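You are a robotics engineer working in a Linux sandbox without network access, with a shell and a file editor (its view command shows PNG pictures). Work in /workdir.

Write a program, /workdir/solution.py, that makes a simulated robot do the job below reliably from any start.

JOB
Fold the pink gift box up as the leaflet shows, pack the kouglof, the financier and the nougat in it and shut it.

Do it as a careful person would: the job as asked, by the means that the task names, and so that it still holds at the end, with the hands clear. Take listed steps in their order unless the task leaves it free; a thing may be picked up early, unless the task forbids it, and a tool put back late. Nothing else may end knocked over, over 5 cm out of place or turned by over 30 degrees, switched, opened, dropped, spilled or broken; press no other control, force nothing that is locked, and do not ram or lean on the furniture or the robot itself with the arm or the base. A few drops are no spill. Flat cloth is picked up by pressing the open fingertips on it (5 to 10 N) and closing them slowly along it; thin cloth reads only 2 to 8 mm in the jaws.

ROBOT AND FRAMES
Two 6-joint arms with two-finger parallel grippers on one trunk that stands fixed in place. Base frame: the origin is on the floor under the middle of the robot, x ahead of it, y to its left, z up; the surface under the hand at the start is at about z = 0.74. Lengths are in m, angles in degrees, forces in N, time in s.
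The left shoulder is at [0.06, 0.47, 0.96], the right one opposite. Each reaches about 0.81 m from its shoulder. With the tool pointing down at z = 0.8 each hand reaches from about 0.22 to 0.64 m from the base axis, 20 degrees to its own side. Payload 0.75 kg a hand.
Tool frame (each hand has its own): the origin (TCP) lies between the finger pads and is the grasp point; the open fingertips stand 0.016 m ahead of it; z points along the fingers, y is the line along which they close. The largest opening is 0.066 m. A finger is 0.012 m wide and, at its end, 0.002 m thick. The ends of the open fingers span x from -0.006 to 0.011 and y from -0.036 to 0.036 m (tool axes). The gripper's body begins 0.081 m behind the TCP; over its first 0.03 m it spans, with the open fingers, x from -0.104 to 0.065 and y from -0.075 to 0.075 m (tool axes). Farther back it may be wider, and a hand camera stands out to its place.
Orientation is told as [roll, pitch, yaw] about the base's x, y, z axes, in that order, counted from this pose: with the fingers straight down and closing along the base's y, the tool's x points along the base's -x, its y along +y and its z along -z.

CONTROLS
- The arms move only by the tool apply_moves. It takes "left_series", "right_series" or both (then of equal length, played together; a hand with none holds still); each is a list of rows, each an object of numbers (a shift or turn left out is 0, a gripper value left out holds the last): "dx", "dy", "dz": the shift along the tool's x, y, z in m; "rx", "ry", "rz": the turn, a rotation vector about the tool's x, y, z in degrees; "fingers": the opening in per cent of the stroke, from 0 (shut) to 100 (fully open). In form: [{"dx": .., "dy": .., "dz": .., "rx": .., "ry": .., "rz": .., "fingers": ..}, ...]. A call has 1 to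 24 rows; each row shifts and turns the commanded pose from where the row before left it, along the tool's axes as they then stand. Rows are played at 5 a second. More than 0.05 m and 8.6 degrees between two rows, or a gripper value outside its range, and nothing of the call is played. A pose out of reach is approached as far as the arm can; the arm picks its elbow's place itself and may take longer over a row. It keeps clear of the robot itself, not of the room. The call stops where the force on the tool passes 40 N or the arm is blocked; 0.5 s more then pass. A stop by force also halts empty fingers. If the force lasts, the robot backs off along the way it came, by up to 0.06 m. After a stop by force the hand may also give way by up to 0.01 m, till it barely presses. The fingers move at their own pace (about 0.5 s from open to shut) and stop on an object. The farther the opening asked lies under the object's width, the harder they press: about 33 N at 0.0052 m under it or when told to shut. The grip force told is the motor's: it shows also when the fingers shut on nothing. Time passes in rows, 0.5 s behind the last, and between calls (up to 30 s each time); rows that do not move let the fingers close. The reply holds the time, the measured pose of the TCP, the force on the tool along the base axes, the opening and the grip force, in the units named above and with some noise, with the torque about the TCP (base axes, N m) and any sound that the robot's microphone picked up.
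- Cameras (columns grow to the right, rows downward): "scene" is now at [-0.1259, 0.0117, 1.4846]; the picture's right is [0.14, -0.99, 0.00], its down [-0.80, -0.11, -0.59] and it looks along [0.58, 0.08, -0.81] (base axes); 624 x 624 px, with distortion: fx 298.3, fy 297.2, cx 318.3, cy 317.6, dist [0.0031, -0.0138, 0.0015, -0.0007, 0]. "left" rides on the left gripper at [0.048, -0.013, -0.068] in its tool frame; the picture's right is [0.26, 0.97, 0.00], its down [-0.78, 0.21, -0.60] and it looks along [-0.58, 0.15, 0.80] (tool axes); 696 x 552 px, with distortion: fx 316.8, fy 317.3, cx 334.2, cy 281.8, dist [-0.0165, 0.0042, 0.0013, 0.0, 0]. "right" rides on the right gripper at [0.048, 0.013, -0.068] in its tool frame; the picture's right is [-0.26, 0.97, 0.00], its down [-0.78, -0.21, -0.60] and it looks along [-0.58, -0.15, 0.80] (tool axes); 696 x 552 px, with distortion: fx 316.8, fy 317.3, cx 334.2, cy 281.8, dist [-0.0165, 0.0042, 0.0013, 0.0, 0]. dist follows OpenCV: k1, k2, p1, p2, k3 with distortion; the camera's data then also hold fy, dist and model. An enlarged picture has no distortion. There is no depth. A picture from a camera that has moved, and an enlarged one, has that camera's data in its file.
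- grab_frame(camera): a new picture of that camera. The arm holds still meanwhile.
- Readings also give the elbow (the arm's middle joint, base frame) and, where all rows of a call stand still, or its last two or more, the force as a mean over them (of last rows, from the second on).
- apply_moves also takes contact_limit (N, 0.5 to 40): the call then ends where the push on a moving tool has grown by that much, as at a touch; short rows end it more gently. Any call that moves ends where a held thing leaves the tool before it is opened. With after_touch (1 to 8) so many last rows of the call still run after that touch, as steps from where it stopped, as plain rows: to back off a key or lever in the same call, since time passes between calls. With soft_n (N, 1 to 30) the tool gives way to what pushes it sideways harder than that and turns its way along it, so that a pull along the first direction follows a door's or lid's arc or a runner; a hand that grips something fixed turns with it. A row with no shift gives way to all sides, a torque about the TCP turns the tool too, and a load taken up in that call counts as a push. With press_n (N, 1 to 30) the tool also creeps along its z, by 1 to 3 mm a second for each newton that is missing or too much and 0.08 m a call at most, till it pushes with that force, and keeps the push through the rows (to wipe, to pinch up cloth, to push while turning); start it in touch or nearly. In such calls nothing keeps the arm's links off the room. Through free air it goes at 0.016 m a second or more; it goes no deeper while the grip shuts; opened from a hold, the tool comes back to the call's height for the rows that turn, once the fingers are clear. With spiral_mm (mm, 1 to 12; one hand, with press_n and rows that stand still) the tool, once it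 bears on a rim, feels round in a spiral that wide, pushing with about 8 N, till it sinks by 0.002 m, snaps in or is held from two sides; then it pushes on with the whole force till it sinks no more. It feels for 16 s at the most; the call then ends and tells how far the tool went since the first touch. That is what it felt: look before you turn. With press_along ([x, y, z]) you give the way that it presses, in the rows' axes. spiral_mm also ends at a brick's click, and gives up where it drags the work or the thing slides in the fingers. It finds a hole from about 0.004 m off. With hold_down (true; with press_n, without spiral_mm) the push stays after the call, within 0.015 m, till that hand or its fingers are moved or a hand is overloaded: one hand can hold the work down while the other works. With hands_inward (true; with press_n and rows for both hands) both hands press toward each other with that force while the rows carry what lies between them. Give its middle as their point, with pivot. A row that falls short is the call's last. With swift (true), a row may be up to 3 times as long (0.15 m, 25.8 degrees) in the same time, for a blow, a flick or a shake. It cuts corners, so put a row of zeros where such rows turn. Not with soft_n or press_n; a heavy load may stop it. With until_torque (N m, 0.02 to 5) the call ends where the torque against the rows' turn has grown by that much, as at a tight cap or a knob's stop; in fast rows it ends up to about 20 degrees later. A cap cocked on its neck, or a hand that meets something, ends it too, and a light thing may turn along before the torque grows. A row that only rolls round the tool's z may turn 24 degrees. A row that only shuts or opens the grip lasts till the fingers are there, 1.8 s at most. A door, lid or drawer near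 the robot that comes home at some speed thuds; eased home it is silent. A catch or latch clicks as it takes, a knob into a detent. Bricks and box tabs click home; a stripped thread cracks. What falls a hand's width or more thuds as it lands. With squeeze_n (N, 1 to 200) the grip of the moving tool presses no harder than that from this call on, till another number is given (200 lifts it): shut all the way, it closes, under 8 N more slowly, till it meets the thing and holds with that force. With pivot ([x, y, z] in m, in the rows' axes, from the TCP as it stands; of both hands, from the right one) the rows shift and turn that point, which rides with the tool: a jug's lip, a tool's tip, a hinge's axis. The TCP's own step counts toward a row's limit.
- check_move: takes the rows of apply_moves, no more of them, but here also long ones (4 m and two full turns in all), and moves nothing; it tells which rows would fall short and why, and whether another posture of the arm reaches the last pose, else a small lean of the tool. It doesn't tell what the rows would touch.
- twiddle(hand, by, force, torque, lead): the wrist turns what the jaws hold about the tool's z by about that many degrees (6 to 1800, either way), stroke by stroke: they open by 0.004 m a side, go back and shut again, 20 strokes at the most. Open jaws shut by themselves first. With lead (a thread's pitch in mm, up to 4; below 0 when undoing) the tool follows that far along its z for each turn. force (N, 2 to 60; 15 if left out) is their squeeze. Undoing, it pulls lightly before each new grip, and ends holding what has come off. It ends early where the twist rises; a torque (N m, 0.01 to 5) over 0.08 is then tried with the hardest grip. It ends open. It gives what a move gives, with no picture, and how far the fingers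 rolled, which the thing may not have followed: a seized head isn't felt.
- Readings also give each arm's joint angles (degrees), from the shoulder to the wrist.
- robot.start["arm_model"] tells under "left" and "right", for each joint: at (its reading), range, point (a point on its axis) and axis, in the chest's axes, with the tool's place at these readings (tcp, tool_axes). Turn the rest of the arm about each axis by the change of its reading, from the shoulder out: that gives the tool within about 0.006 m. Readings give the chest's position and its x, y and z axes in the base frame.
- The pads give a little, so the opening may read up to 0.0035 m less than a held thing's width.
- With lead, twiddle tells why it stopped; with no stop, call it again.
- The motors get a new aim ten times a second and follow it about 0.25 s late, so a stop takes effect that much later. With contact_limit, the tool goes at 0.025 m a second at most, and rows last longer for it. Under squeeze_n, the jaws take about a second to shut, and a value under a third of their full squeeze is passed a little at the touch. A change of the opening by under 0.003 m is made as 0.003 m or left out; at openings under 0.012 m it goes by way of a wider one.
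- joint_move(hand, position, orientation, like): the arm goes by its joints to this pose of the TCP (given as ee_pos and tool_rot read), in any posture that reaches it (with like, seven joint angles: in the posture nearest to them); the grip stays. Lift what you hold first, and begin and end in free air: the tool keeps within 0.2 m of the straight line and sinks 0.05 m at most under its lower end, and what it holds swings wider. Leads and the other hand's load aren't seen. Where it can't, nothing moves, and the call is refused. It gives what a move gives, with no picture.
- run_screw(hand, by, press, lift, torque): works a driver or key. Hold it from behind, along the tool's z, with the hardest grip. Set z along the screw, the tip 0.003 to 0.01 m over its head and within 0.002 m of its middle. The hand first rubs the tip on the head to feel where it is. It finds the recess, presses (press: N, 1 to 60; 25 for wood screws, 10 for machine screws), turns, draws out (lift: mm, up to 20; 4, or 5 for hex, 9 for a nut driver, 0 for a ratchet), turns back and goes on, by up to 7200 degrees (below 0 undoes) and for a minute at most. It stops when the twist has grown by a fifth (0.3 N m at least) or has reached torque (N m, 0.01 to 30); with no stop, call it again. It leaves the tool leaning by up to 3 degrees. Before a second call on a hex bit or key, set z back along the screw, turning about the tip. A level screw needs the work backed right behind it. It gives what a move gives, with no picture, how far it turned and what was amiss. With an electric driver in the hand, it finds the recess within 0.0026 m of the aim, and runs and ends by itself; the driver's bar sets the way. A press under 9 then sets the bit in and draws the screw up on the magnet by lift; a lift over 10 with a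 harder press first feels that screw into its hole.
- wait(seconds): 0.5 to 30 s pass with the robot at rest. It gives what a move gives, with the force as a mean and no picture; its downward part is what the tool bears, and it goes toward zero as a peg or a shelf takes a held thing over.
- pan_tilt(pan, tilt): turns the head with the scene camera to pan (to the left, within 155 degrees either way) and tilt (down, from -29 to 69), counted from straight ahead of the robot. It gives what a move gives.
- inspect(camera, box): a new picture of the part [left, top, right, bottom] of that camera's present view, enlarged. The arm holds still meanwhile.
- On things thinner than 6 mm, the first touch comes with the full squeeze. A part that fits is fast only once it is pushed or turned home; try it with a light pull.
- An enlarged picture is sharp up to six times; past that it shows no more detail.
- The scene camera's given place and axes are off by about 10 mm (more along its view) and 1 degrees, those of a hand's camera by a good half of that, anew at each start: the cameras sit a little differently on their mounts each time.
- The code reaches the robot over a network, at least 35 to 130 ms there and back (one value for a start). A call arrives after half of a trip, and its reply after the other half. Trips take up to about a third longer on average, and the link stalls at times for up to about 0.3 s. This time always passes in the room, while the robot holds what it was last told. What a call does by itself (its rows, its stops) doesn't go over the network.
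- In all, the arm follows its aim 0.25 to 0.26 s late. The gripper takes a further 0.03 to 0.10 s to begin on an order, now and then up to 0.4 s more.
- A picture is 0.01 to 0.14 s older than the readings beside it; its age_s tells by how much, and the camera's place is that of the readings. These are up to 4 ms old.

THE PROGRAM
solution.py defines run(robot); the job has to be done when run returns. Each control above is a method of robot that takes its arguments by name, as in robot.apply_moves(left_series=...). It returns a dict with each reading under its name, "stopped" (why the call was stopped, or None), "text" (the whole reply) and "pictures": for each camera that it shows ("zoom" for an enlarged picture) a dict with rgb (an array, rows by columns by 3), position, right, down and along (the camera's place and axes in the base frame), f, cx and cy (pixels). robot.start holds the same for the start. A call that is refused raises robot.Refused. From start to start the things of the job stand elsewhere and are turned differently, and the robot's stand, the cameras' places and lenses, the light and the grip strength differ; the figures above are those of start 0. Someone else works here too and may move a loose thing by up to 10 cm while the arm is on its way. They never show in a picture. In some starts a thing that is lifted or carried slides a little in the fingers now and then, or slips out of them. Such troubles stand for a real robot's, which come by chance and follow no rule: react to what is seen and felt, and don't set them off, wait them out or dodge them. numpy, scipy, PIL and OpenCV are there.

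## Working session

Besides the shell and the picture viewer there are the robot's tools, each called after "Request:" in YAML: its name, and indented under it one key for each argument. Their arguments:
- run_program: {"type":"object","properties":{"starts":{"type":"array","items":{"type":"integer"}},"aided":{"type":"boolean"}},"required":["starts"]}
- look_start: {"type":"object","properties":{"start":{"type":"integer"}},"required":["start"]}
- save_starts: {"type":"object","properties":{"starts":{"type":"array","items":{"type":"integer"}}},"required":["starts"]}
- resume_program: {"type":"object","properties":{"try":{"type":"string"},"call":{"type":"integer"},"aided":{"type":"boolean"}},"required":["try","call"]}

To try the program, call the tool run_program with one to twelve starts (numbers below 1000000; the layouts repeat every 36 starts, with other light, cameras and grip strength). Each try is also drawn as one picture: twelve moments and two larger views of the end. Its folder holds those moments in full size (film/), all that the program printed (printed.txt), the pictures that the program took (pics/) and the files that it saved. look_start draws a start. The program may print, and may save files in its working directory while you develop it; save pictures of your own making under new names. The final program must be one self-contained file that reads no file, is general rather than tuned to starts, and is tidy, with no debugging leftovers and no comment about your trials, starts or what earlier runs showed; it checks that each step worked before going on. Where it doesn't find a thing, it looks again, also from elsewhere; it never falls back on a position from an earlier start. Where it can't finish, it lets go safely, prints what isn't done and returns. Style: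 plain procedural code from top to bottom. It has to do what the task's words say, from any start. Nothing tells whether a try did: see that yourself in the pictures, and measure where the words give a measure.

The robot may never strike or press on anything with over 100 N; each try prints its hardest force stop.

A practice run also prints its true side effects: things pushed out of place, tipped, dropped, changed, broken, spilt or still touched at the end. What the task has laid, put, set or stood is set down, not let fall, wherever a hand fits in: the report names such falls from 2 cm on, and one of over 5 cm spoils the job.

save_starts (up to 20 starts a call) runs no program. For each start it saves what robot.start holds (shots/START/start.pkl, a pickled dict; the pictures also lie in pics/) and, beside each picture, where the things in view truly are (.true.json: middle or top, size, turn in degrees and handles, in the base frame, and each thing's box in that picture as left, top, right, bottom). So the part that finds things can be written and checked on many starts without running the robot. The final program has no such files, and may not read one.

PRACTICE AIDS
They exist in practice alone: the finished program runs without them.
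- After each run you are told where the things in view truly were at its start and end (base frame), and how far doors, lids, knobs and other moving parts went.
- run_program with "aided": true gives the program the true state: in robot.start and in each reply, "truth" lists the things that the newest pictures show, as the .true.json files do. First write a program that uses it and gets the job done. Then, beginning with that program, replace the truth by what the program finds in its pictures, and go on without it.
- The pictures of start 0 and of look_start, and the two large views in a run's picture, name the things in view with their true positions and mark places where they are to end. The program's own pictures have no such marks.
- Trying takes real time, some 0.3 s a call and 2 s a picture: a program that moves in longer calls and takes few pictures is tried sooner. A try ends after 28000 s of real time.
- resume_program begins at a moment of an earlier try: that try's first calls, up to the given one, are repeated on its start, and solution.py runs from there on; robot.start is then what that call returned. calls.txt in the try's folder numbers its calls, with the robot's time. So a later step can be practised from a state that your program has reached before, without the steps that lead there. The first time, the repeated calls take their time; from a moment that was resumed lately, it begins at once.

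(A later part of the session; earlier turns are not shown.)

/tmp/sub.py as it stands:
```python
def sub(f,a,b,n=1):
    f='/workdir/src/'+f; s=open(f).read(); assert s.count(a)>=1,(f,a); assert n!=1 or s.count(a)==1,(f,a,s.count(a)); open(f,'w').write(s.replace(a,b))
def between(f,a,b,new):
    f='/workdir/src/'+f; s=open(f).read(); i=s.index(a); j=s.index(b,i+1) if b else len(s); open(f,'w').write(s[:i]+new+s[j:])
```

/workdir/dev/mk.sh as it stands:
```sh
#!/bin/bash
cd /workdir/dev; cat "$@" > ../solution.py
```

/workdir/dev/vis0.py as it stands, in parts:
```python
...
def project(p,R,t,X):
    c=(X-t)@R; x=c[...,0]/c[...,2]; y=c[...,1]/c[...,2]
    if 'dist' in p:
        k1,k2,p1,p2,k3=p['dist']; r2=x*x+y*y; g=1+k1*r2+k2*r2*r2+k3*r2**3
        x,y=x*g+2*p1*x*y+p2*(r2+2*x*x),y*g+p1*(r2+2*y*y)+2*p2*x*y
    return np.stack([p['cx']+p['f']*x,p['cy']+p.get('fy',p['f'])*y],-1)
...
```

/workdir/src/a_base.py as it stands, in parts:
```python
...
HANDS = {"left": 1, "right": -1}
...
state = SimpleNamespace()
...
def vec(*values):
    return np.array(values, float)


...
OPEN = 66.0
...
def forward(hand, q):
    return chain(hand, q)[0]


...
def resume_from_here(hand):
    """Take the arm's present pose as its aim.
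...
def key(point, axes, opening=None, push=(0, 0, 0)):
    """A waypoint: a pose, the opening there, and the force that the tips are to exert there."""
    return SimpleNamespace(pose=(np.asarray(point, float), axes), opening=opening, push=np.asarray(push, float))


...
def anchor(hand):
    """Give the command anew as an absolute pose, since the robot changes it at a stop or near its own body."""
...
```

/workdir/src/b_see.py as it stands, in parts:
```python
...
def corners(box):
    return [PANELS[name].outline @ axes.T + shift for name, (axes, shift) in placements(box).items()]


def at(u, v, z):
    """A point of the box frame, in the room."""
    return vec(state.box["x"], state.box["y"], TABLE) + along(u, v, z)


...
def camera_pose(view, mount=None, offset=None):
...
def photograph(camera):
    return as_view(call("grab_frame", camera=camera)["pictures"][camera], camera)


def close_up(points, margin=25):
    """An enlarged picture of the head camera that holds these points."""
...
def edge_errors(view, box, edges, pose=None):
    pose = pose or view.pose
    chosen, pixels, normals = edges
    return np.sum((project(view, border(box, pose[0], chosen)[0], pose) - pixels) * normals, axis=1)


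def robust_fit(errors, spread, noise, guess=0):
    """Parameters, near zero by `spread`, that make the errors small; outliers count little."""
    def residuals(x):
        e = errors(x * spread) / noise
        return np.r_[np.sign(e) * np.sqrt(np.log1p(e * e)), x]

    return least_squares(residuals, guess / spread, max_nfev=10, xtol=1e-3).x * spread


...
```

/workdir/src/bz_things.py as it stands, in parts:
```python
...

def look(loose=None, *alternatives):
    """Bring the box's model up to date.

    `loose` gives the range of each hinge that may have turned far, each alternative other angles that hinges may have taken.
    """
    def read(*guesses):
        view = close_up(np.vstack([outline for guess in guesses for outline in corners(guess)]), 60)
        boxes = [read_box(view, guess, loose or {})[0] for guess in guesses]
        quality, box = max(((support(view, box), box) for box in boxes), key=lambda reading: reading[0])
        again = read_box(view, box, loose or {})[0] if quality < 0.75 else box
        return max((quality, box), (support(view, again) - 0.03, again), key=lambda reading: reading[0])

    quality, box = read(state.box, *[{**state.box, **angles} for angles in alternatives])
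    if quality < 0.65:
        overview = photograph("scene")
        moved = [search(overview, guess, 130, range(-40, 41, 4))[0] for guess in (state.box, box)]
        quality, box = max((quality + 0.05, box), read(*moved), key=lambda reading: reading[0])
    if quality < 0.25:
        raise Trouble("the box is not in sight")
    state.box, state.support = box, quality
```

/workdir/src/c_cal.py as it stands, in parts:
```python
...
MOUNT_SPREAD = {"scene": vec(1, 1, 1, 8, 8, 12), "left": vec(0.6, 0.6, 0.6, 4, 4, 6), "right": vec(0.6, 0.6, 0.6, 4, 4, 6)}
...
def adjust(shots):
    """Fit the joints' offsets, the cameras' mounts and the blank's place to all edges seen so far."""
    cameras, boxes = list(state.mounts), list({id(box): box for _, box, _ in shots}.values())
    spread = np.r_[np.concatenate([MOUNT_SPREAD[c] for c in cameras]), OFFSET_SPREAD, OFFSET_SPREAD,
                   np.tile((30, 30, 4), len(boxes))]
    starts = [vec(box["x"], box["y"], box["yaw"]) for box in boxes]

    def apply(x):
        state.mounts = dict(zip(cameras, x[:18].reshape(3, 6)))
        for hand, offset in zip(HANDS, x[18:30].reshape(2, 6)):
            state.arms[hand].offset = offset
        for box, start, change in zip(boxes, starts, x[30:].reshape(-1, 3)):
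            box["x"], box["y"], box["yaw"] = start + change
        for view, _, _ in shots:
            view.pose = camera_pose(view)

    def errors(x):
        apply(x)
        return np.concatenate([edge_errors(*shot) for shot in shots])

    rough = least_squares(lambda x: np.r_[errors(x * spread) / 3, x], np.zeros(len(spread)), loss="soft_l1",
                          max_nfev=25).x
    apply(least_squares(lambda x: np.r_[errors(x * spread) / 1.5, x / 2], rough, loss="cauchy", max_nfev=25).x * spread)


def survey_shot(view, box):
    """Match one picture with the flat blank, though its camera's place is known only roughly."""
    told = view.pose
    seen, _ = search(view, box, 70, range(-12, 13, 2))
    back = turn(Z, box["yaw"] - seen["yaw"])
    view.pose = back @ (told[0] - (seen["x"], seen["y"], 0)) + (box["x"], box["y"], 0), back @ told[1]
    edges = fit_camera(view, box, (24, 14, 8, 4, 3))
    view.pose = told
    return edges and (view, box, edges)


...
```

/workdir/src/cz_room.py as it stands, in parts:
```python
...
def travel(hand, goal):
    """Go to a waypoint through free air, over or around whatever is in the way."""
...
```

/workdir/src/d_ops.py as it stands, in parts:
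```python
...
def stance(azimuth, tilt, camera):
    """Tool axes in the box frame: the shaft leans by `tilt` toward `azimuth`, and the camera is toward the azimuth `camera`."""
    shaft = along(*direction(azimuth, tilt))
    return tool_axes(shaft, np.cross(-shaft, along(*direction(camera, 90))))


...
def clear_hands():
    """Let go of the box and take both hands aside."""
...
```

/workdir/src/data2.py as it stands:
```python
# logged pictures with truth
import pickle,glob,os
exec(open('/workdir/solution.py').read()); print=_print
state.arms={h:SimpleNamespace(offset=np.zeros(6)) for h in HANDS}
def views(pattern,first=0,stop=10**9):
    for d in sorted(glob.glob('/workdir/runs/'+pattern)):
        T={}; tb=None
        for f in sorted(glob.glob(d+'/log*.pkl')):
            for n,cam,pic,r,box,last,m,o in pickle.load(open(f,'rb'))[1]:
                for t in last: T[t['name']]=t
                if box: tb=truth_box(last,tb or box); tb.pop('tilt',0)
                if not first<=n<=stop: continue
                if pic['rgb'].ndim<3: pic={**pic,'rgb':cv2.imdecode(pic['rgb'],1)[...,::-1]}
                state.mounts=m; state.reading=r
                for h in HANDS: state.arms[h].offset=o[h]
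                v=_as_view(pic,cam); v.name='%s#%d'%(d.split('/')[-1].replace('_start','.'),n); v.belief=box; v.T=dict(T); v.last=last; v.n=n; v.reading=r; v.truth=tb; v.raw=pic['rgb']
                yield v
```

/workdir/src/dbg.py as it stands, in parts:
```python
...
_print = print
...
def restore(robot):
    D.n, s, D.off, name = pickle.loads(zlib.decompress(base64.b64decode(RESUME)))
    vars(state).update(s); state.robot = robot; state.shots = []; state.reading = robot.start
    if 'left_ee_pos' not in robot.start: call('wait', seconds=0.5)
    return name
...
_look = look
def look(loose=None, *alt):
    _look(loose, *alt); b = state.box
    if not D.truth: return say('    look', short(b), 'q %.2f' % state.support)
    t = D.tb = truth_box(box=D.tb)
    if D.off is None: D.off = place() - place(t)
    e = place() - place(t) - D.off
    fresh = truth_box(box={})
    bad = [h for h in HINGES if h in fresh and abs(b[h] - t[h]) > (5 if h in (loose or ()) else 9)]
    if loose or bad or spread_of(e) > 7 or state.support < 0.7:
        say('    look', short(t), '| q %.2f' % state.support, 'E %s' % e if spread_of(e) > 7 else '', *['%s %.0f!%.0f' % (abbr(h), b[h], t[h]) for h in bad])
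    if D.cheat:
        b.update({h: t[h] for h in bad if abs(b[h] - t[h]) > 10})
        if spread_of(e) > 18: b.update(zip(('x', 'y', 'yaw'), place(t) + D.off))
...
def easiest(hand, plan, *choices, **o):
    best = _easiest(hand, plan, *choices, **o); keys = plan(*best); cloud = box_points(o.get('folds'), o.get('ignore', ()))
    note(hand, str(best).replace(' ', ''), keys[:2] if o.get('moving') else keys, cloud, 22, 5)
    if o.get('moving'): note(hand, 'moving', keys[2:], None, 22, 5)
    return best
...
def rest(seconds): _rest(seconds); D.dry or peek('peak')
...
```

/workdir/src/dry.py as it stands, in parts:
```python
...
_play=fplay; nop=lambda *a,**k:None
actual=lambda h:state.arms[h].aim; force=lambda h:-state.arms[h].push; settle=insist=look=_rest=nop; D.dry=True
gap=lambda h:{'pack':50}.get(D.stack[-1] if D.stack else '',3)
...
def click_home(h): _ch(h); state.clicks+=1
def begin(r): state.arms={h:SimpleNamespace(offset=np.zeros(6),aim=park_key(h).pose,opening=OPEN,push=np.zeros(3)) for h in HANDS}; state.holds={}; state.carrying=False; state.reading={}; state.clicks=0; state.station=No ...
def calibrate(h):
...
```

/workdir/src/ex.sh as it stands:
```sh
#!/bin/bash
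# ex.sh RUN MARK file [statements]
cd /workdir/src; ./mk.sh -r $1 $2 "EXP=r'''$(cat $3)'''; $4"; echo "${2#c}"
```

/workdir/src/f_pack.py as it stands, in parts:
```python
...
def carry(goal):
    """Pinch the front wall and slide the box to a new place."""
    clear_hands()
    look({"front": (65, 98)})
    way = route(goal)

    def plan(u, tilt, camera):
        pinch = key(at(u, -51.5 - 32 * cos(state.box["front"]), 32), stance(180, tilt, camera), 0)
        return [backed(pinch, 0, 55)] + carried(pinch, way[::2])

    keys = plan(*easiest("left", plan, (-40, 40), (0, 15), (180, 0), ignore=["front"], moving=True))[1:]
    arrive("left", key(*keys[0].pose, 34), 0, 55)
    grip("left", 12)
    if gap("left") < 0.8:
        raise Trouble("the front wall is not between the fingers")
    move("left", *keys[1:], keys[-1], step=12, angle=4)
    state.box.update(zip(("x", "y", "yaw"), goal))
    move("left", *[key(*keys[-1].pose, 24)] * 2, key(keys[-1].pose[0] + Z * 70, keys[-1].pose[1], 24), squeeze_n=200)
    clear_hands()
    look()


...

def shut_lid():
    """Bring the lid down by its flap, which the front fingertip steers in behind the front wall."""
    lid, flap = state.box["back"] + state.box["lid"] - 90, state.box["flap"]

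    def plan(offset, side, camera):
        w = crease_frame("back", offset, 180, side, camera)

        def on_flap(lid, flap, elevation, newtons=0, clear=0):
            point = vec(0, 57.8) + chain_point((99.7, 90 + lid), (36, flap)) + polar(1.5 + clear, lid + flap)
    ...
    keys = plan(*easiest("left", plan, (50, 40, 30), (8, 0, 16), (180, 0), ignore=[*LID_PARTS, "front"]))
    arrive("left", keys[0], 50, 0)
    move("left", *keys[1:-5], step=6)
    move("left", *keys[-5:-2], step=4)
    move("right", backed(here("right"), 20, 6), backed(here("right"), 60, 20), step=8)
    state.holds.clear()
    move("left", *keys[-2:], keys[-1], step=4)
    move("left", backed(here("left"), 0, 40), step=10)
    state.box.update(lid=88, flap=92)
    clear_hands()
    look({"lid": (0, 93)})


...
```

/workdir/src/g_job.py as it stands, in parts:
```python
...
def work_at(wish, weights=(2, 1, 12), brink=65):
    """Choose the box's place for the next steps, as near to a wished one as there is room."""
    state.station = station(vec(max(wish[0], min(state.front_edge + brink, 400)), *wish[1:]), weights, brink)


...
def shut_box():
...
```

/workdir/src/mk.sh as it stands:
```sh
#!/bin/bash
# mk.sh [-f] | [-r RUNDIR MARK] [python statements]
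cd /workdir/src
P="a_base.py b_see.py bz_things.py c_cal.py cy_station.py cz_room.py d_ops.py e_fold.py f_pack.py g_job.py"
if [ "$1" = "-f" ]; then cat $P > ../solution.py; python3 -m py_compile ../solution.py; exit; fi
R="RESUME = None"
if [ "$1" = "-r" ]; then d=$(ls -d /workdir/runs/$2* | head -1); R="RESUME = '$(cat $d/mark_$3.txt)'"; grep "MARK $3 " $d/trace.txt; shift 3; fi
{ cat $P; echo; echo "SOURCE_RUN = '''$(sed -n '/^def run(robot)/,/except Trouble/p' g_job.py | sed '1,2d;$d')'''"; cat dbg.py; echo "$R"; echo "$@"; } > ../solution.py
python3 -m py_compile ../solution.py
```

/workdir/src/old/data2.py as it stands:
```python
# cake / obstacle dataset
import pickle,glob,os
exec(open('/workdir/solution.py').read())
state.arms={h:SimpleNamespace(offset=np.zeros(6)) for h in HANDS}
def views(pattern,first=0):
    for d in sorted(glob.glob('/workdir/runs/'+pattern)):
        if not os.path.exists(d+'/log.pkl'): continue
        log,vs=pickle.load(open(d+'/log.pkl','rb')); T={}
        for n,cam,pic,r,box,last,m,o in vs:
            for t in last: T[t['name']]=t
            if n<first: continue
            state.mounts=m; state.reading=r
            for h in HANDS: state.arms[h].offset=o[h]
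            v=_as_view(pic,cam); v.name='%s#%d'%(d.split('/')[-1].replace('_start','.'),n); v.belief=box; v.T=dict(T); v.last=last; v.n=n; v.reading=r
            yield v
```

Request:
resume_program:
  try: "080_start5"
  call: 78
  aided: true

```text
start 5: the program ran to its end; ended at 160 s after 21 calls; force stops 0; side effects: wj parcel is still touched; wj parcel lid is still touched; picture: runs/083_start5/film.png
truly, at the start (base frame, m): pink gift box middle [0.388, 0.157, 0.741], turned -80.0 degrees; kouglof middle [0.633, -0.145, 0.755], turned 98.0 degrees; pink gift box inside top [0.392, 0.157, 0.743], turned -80.0 degrees; financier middle [0.554, -0.155, 0.753], turned 98.0 degrees; nougat middle [0.475, -0.166, 0.754], turned 98.0 degrees; twine spool middle [0.465, -0.34, 0.757], turned 180.0 degrees; pink gift box right inner wall middle [0.422, -0.042, 0.741], turned to 0.0 degrees (shut 90.0, open 0.0); gold cake dish middle [0.554, -0.155, 0.744], turned 98.0 degrees; pink gift box right wall top middle [0.417, -0.011, 0.741], turned to -0.0 degrees (shut 90.0, open 0.0); pink gift box right front ear middle [0.332, 0.018, 0.741], turned to -0.0 degrees (shut 90.0, open 0.0); pink gift box front wall middle [0.309, 0.143, 0.741], turned to 0.0 degrees (shut 90.0, open 0.0); pink gift box right outer wall middle [0.412, 0.021, 0.741], turned to -0.0 degrees (shut 90.0, open 0.0); twine spool middle [0.585, -0.34, 0.757], turned 180.0 degrees; pink gift box left front ear middle [0.289, 0.269, 0.741], turned to -0.0 degrees (shut 90.0, open 0.0); pink gift box right back ear middle [0.488, 0.044, 0.741], turned to 0.0 degrees (shut 90.0, open 0.0); pink gift box left outer wall middle [0.365, 0.292, 0.741], turned to -0.0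 degrees (shut 90.0, open 0.0)
truly, at the end (base frame, m): pink gift box middle [0.321, 0.205, 0.741], turned -63.0 degrees; kouglof middle [0.633, -0.145, 0.755], turned 98.0 degrees; pink gift box inside top [0.325, 0.207, 0.743], turned -63.0 degrees; financier middle [0.554, -0.155, 0.753], turned 98.0 degrees; pink gift box tuck flap middle [0.531, 0.311, 0.741], turned to 0.1 degrees (shut 90.0, open 0.0); pink gift box right outer wall middle [0.383, 0.082, 0.741], turned to 0.0 degrees (shut 90.0, open 0.0); pink gift box right front ear middle [0.308, 0.056, 0.742], turned to 0.0 degrees (shut 90.0, open 0.0); pink gift box lid middle [0.464, 0.277, 0.741], turned to -0.0 degrees (shut 90.0, open 0.0); pink gift box right wall top middle [0.398, 0.053, 0.742], turned to 0.3 degrees (shut 90.0, open 0.0); pink gift box right inner wall middle [0.412, 0.025, 0.742], turned to -0.0 degrees (shut 90.0, open 0.0); pink gift box right back ear middle [0.449, 0.127, 0.742], turned to 0.1 degrees (shut 90.0, open 0.0); pink gift box front wall middle [0.25, 0.169, 0.742], turned to 0.0 degrees (shut 90.0, open 0.0); pink gift box left lid wing middle [0.411, 0.382, 0.741], turned to 0.0 degrees (shut 90.0, open 0.0); pink gift box back wall middle [0.393, 0.241, 0.741], turned to -0.0 degrees (shut 90.0, open 0.0); pink gift box right lid wing middle [0.517, 0.171, 0.741], turned to 0.0 degrees (shut 90.0, open 0.0); pink gift box left back ear middle [0.335, 0.354, 0.742], turned to 0.1 degrees (shut 90.0, open 0.0)
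truly, parts that move: pink gift box right inner wall turns from 90 (shut) to 0 (open) degrees: 0 at the start, 0 to 0 on the way, -0 at the end; pink gift box right wall top turns from 90 (shut) to 0 (open) degrees: -0 at the start, -0 to 0.3 on the way, 0.3 at the end; pink gift box right front ear turns from 90 (shut) to 0 (open) degrees: -0 at the start, -0 to -0 on the way, 0 at the end; pink gift box front wall turns from 90 (shut) to 0 (open) degrees: 0 at the start, 0 to 0 on the way, 0 at the end; pink gift box right outer wall turns from 90 (shut) to 0 (open) degrees: -0 at the start, -0 to -0 on the way, 0 at the end; pink gift box left front ear turns from 90 (shut) to 0 (open) degrees: -0 at the start, -0 to -0 on the way, 0 at the end; pink gift box right back ear turns from 90 (shut) to 0 (open) degrees: 0 at the start, 0 to 0.1 on the way, 0.1 at the end; pink gift box left outer wall turns from 90 (shut) to 0 (open) degrees: -0 at the start, -0 to -0 on the way, 0 at the end
hover local shift uv [0.2 1.  0.3] l[-19 230 103 e 1 -3 2 F -2 -3 0 g66] r[88 -25 3 e 2 -5 -1 F -1 -0 21 g0]
level 90.0 5.75
level local shift uv [-0.8  0.4  0.1] l[-20 233 2 e -0 0 8 F -2 -0 24 g66] r[88 -25 2 e 2 -5 -1 F -1 1 19 g0]
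```

View /workdir/runs/083_start5/x.png

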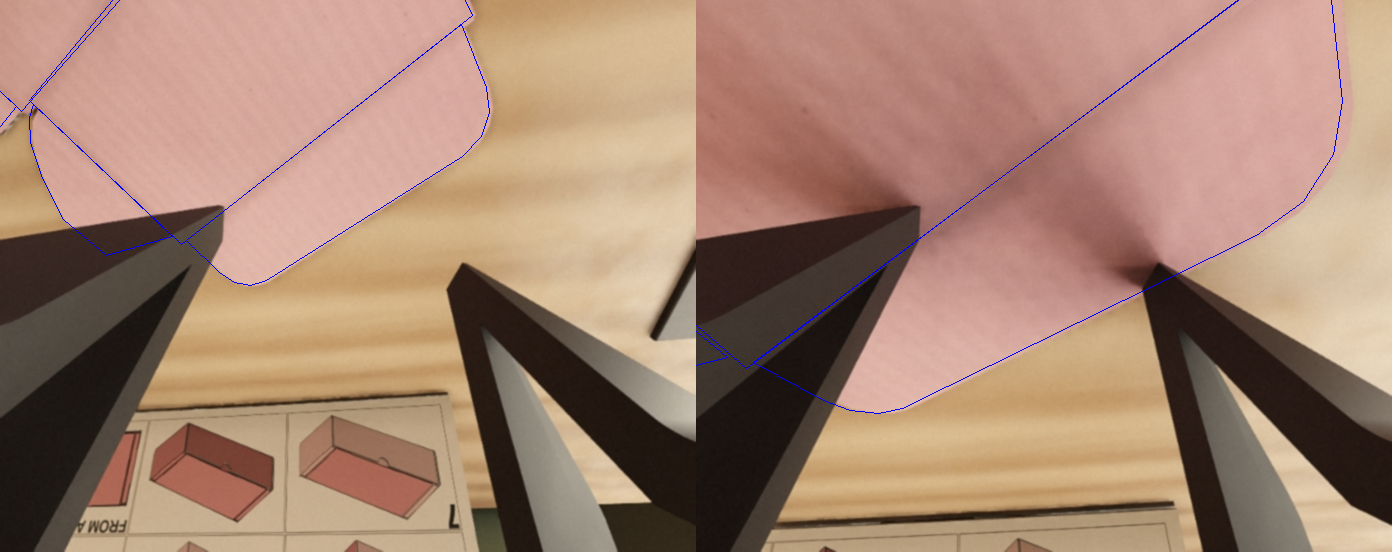

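```bash
cd /workdir/src; cat > /tmp/ft.py <<'E'
exec(open('/workdir/src/data2.py').read())
out=[]
for h in HANDS:
  row=[]
  for s in (5,10,13,8,3,16):
    vs=[v for v in views('080_start%d'%s,5,100)]
    v=[v for v in vs if v.camera==h][2]; last=vs[-1]
    m=state.mounts[h]; v.pose=camera_pose(v); tips_,tool=forward(h,v.joints+state.arms[h].offset)
    P=np.array([tips_+tool@vec(x,y*33,0) for y in(-1,1) for x in(-6.25,6.25)]); px=project(v,P)
    im=cv2.resize(np.ascontiguousarray(v.raw),None,fx=2,fy=2,interpolation=cv2.INTER_CUBIC); im=np.uint8(255*(im/255.)**.6)
    for p in px: cv2.circle(im,tuple(np.int32(2*p+.5)),2,(0,255,0),-1)
    c=[np.int32(px[:2].mean(0)*2),np.int32(px[2:].mean(0)*2)]
    row.append(np.vstack([im[y-90:y+90,x-100:x+100] for x,y in c]))
    _print(s,h,'mount',np.round(m,1),'off',np.round(state.arms[h].offset,1))
  out.append(np.hstack(row))
cv2.imwrite('/tmp/o.png',np.vstack(out)[...,::-1])
E
python3 /tmp/ft.py
```

```text
5 left mount [  0.2  23.7 -31.6 -31.    5.3  15. ] off [  0.8  -0.3   0.8  -1.6  -0.8 -40.9]
10 left mount [0.5 0.1 0.1 4.4 0.8 4.7] off [ 0.5  0.   0.1 -1.8  0.  -2.1]
13 left mount [-0.5 -0.1  0.2 -4.2 -1.6 11.3] off [-0.2 -0.1 -0.1  0.1  2.2  0.2]
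8 left mount [ 0.4  0.4 -0.  -0.6  6.  -6.7] off [-0.4 -0.3  0.1  0.3 -1.2  1.2]
3 left mount [-0.4  0.1 -0.1  2.  -0.9  1.4] off [-1.  -0.3  0.1  2.3  0.1 -2. ]
16 left mount [-0.3  1.1  0.3  1.   5.3 -0.3] off [-0.9  0.1 -0.4  2.4  1.2  2.3]
5 right mount [-0.5  0.4  0.  -0.9 -3.1  6.5] off [-0.8 -0.   0.3  1.5  1.7 -4.1]
10 right mount [-0.1  0.7  0.2  1.2  1.9  7.1] off [ 0.4 -0.2  0.  -0.2 -0.4  1.9]
13 right mount [ -0.2  -0.5  -0.5   5.9  -0.1 -10. ] off [ 0.2  0.1 -0.3  0.5  0.8 -1.5]
8 right mount [ 0.  -1.3  0.2  8.7 -3.8  4.2] off [ 0.4  0.3 -0.6  0.3 -2.  -0.5]
3 right mount [ 0.7  0.   0.2 -6.7  3.7 -4. ] off [-0.1 -0.1  0.2  0.5 -0.7  0.3]
16 right mount [ 0.2  0.1  0.2 -0.1 -4.7  3.9] off [ 0.1  0.4 -0.8 -0.6  1.1  0.3]
```

View /tmp/o.png

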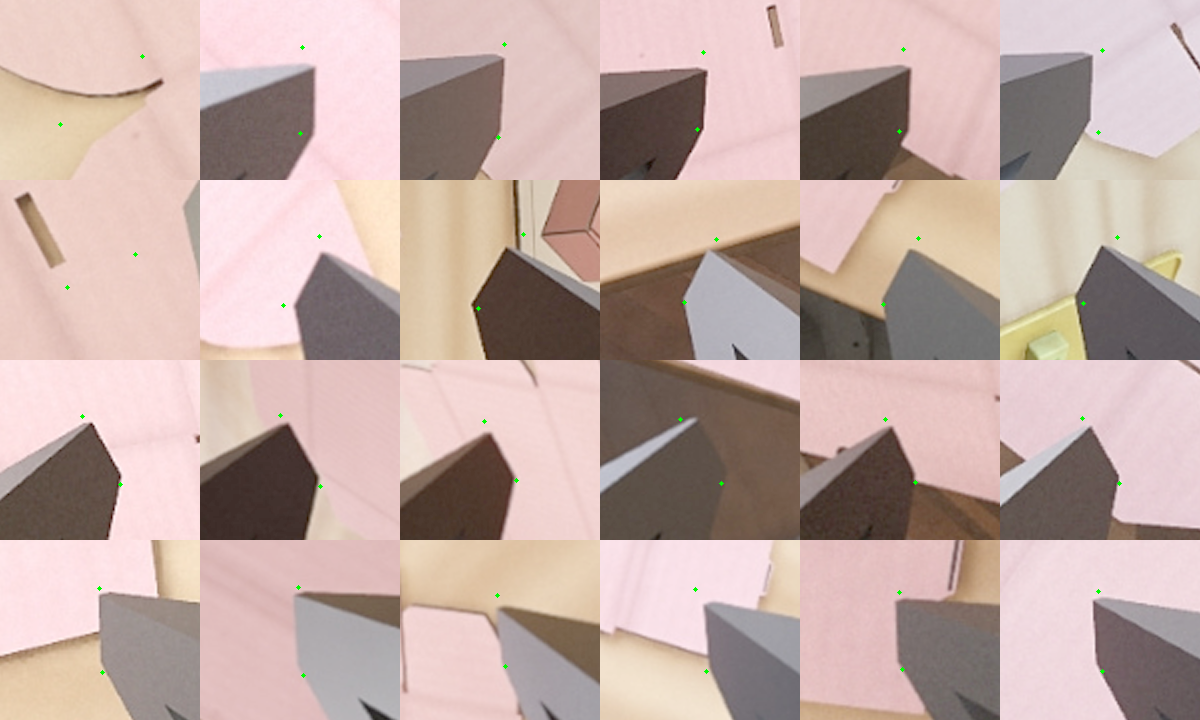

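```bash
cd /workdir/src; cat > /tmp/p2.py <<'E'
exec(open('/tmp/sub.py').read())
between('c_cal.py','    rough = least_squares','def survey_shot','''    x = np.zeros(len(spread))
    for noise in (12, 4, 2):
        x = robust_fit(errors, spread, noise, x, 15)
    apply(x)


''')
sub('b_see.py','def robust_fit(errors, spread, noise, guess=0):','def robust_fit(errors, spread, noise, guess=0, rounds=10):')
sub('b_see.py','max_nfev=10, xtol=1e-3','max_nfev=rounds, xtol=1e-3')
E
python3 /tmp/p2.py; ./mk.sh; cat > /tmp/ca.py <<'E'
exec(open('/workdir/src/data2.py').read())
for s in (5,10,13,8,3,16):
    vs=list(views('080_start%d'%s,3,62)); old=dict(state.mounts)
    state.mounts={c:np.zeros(6) for c in MOUNT_SPREAD}
    for a in state.arms.values(): a.offset=np.zeros(6)
    shots=[]; t0=time.time()
    for h in HANDS:
        idx=[i for i,v in enumerate(vs) if v.camera==h][:8]; seq=[vs[idx[0]-1]]+[vs[i] for i in idx]; box=dict(seq[1].belief)
        for v in seq: v.pose=camera_pose(v)
        shots+=[x for x in [survey_shot(v,box) for v in seq] if x]; adjust(shots)
    e=np.concatenate([edge_errors(*x) for x in shots])
    _print(s,len(shots),'mad %.2f'%np.median(abs(e)),'%.0fs'%(time.time()-t0),*['%s m%s o%s'%(h[0],np.round(state.mounts[h],1),np.round(state.arms[h].offset,1)) for h in HANDS])
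E
python3 /tmp/ca.py | sed 's/  */ /g'
```

```text
5 17 mad 0.52 8s l m[ 0.2 0.2 0. -1.4 -3.8 8. ] o[ 0.8 -0.3 0.8 -1.6 -0.8 -1.5] r m[-0.5 0.4 0.1 -0.8 -3.1 6.4] o[-0.8 -0. 0.3 1.5 1.7 -4.2]
10 18 mad 0.49 8s l m[0.4 0.1 0.1 4.5 0.7 4.5] o[ 0.5 0. 0.1 -1.8 0. -2.2] r m[-0.1 0.5 0.4 1.4 1.9 7.1] o[ 0.4 -0.2 0. -0.2 -0.4 1.7]
13 18 mad 0.47 7s l m[-0.5 -0. 0.1 -4.3 -1.5 11.2] o[-0.2 -0.1 -0.1 0.1 2.2 0. ] r m[ -0.2 -0.5 -0.6 5.8 -0.1 -10.1] o[ 0.2 0.2 -0.4 0.5 0.8 -1.4]
8 18 mad 0.49 7s l m[ 0.4 0.3 0.1 -0.3 5.9 -6.6] o[-0.4 -0.3 0.2 0.3 -1.2 1.4] r m[ 0. -0.7 -0.6 7.8 -3.8 3.9] o[ 0.4 0.3 -0.6 0.3 -2. 0.6]
3 18 mad 0.55 7s l m[-0.4 0. 0. 2.2 -0.8 1.4] o[-0.9 -0.3 0.1 2.3 0.1 -1.8] r m[ 0.7 -0. 0.2 -6.7 3.8 -4.1] o[-0.1 -0.1 0.2 0.4 -0.6 0.4]
16 17 mad 0.48 6s l m[-0.4 0.9 0.5 1.4 3.7 0.7] o[-0.9 -0.3 -0.1 2.5 1.1 2.6] r m[ 0.2 0.1 0.1 -0.1 -4.6 4. ] o[ 0.1 0.4 -0.9 -0.6 1.1 0.4]
```

```bash
cd /workdir/src; cat > /tmp/p3.py <<'E'
exec(open('/tmp/sub.py').read())
sub('bz_things.py','def look(loose=None, *alternatives):','def look(loose=None, *alternatives, camera=None):')
sub('bz_things.py','''        view = close_up(np.vstack([outline for guess in guesses for outline in corners(guess)]), 60)
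''','''        view = photograph(camera) if camera else close_up(np.vstack([part for guess in guesses for part in corners(guess)]), 60)
''')
sub('dbg.py','''def look(loose=None, *alt):
    _look(loose, *alt);''','''def look(loose=None, *alt, **o):
    _look(loose, *alt, **o);''')
sub('f_pack.py','def shut_lid():','''def look_at_lid():
    """See from the side how the lid stands; from above, a lid that is ajar looks like a shut one."""
    def plan(azimuth, tilt):
        axes = stance(azimuth, tilt, azimuth)
        return [key(at(-70, 0, 75) - axes @ vec(-50, 0, 140), axes, OPEN)]

    clear_hands()
    travel("left", plan(*easiest("left", plan, (185, 200, 170), (45, 38, 30)))[0])
    look({"lid": (-50, 93), "flap": (0, 110)}, {"lid": 50, "flap": 42}, {"lid": 88, "flap": 92}, camera="left")


def shut_lid():''')
sub('f_pack.py','''    state.box.update(lid=88, flap=92)
    clear_hands()
    look({"lid": (0, 93)})
''','''    state.box.update(lid=60, flap=60)
    look_at_lid()
''')
sub('f_pack.py','''    rest(3)
    clear_hands()
    look({"lid": (0, 93)})
''','''    rest(3)
    look_at_lid()
''')
sub('dbg.py',"    vars(state).update(s); state.robot","    vars(state).update(s); [vars(a).setdefault('held_at',0) for a in state.arms.values()]; state.robot")
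sub('dry.py',"settle=insist=","anchor=settle=insist=")
sub('dry.py',"push=np.zeros(3))","push=np.zeros(3),idle=0,held_at=0)")
E
python3 /tmp/p3.py; ./mk.sh; python3 dry.py "(3,13,16)"; cat > /tmp/e1.py <<'E'
for h in HANDS: resume_from_here(h); anchor(h)
work_at((335, 110, -85)); shut_box()
E
./ex.sh 080_start10 s15 /tmp/e1.py "QUIET=4000; D.trace={'shut_lid','bend_flap'}"
```

```text
3 ; s[310,205,-62] ; s[,380,200,-112] ; slide:r plat -11 ; tip_up.l.r.inner:move l scoop plat -1 ; tip_up.l.r.inner:move l scoop plat 0 ; c[365,210,-93] ; c[330,110,-81] ; crease_top.r:r things 5 ; c[330,110,-97] ; c[315,80,-32] ; pack.financier:r plat 1 ; c[335,110,-85] ; shut_lid:PRINT NOT DONE stage 16 shutting the lid did not work ; (24s)
13 ; s[310,230,-52] ; s[310,245,-62] ; s[,380,180,-112] ; slide:r q2 3 ; slide:r plat -21 ; tip_up.l.r.inner:move l scoop plat -1 ; tip_up.l.r.inner:move l scoop plat 0 ; c[345,180,-98] ; c[353,150,-81] ; c[343,120,-97] ; c[315,100,-42] ; c[343,130,-85] ; shut_lid:PRINT NOT DONE stage 16 shutting the lid did not work ; (25s)
16 ; s[310,250,-92] ; s[310,215,-62] ; s[,380,240,-107] ; c[385,230,-93] ; fold_ear.r.front:move r fold_ear things -0 ; c[334,160,-81] ; crease_top.r:r things 4 ; c[334,130,-97] ; c[315,80,-27] ; pack.nougat:r box -2 ; c[335,130,-85] ; shut_lid:PRINT NOT DONE stage 16 shutting the lid did not work ; (24s)
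 703 MARK s15 call 703 clock 1238.4 real 1720
s15
```

```bash
cd /workdir/src; ./mk.sh "D.trace={'shut_lid','bend_flap'}"
```

```text
(no output)
```

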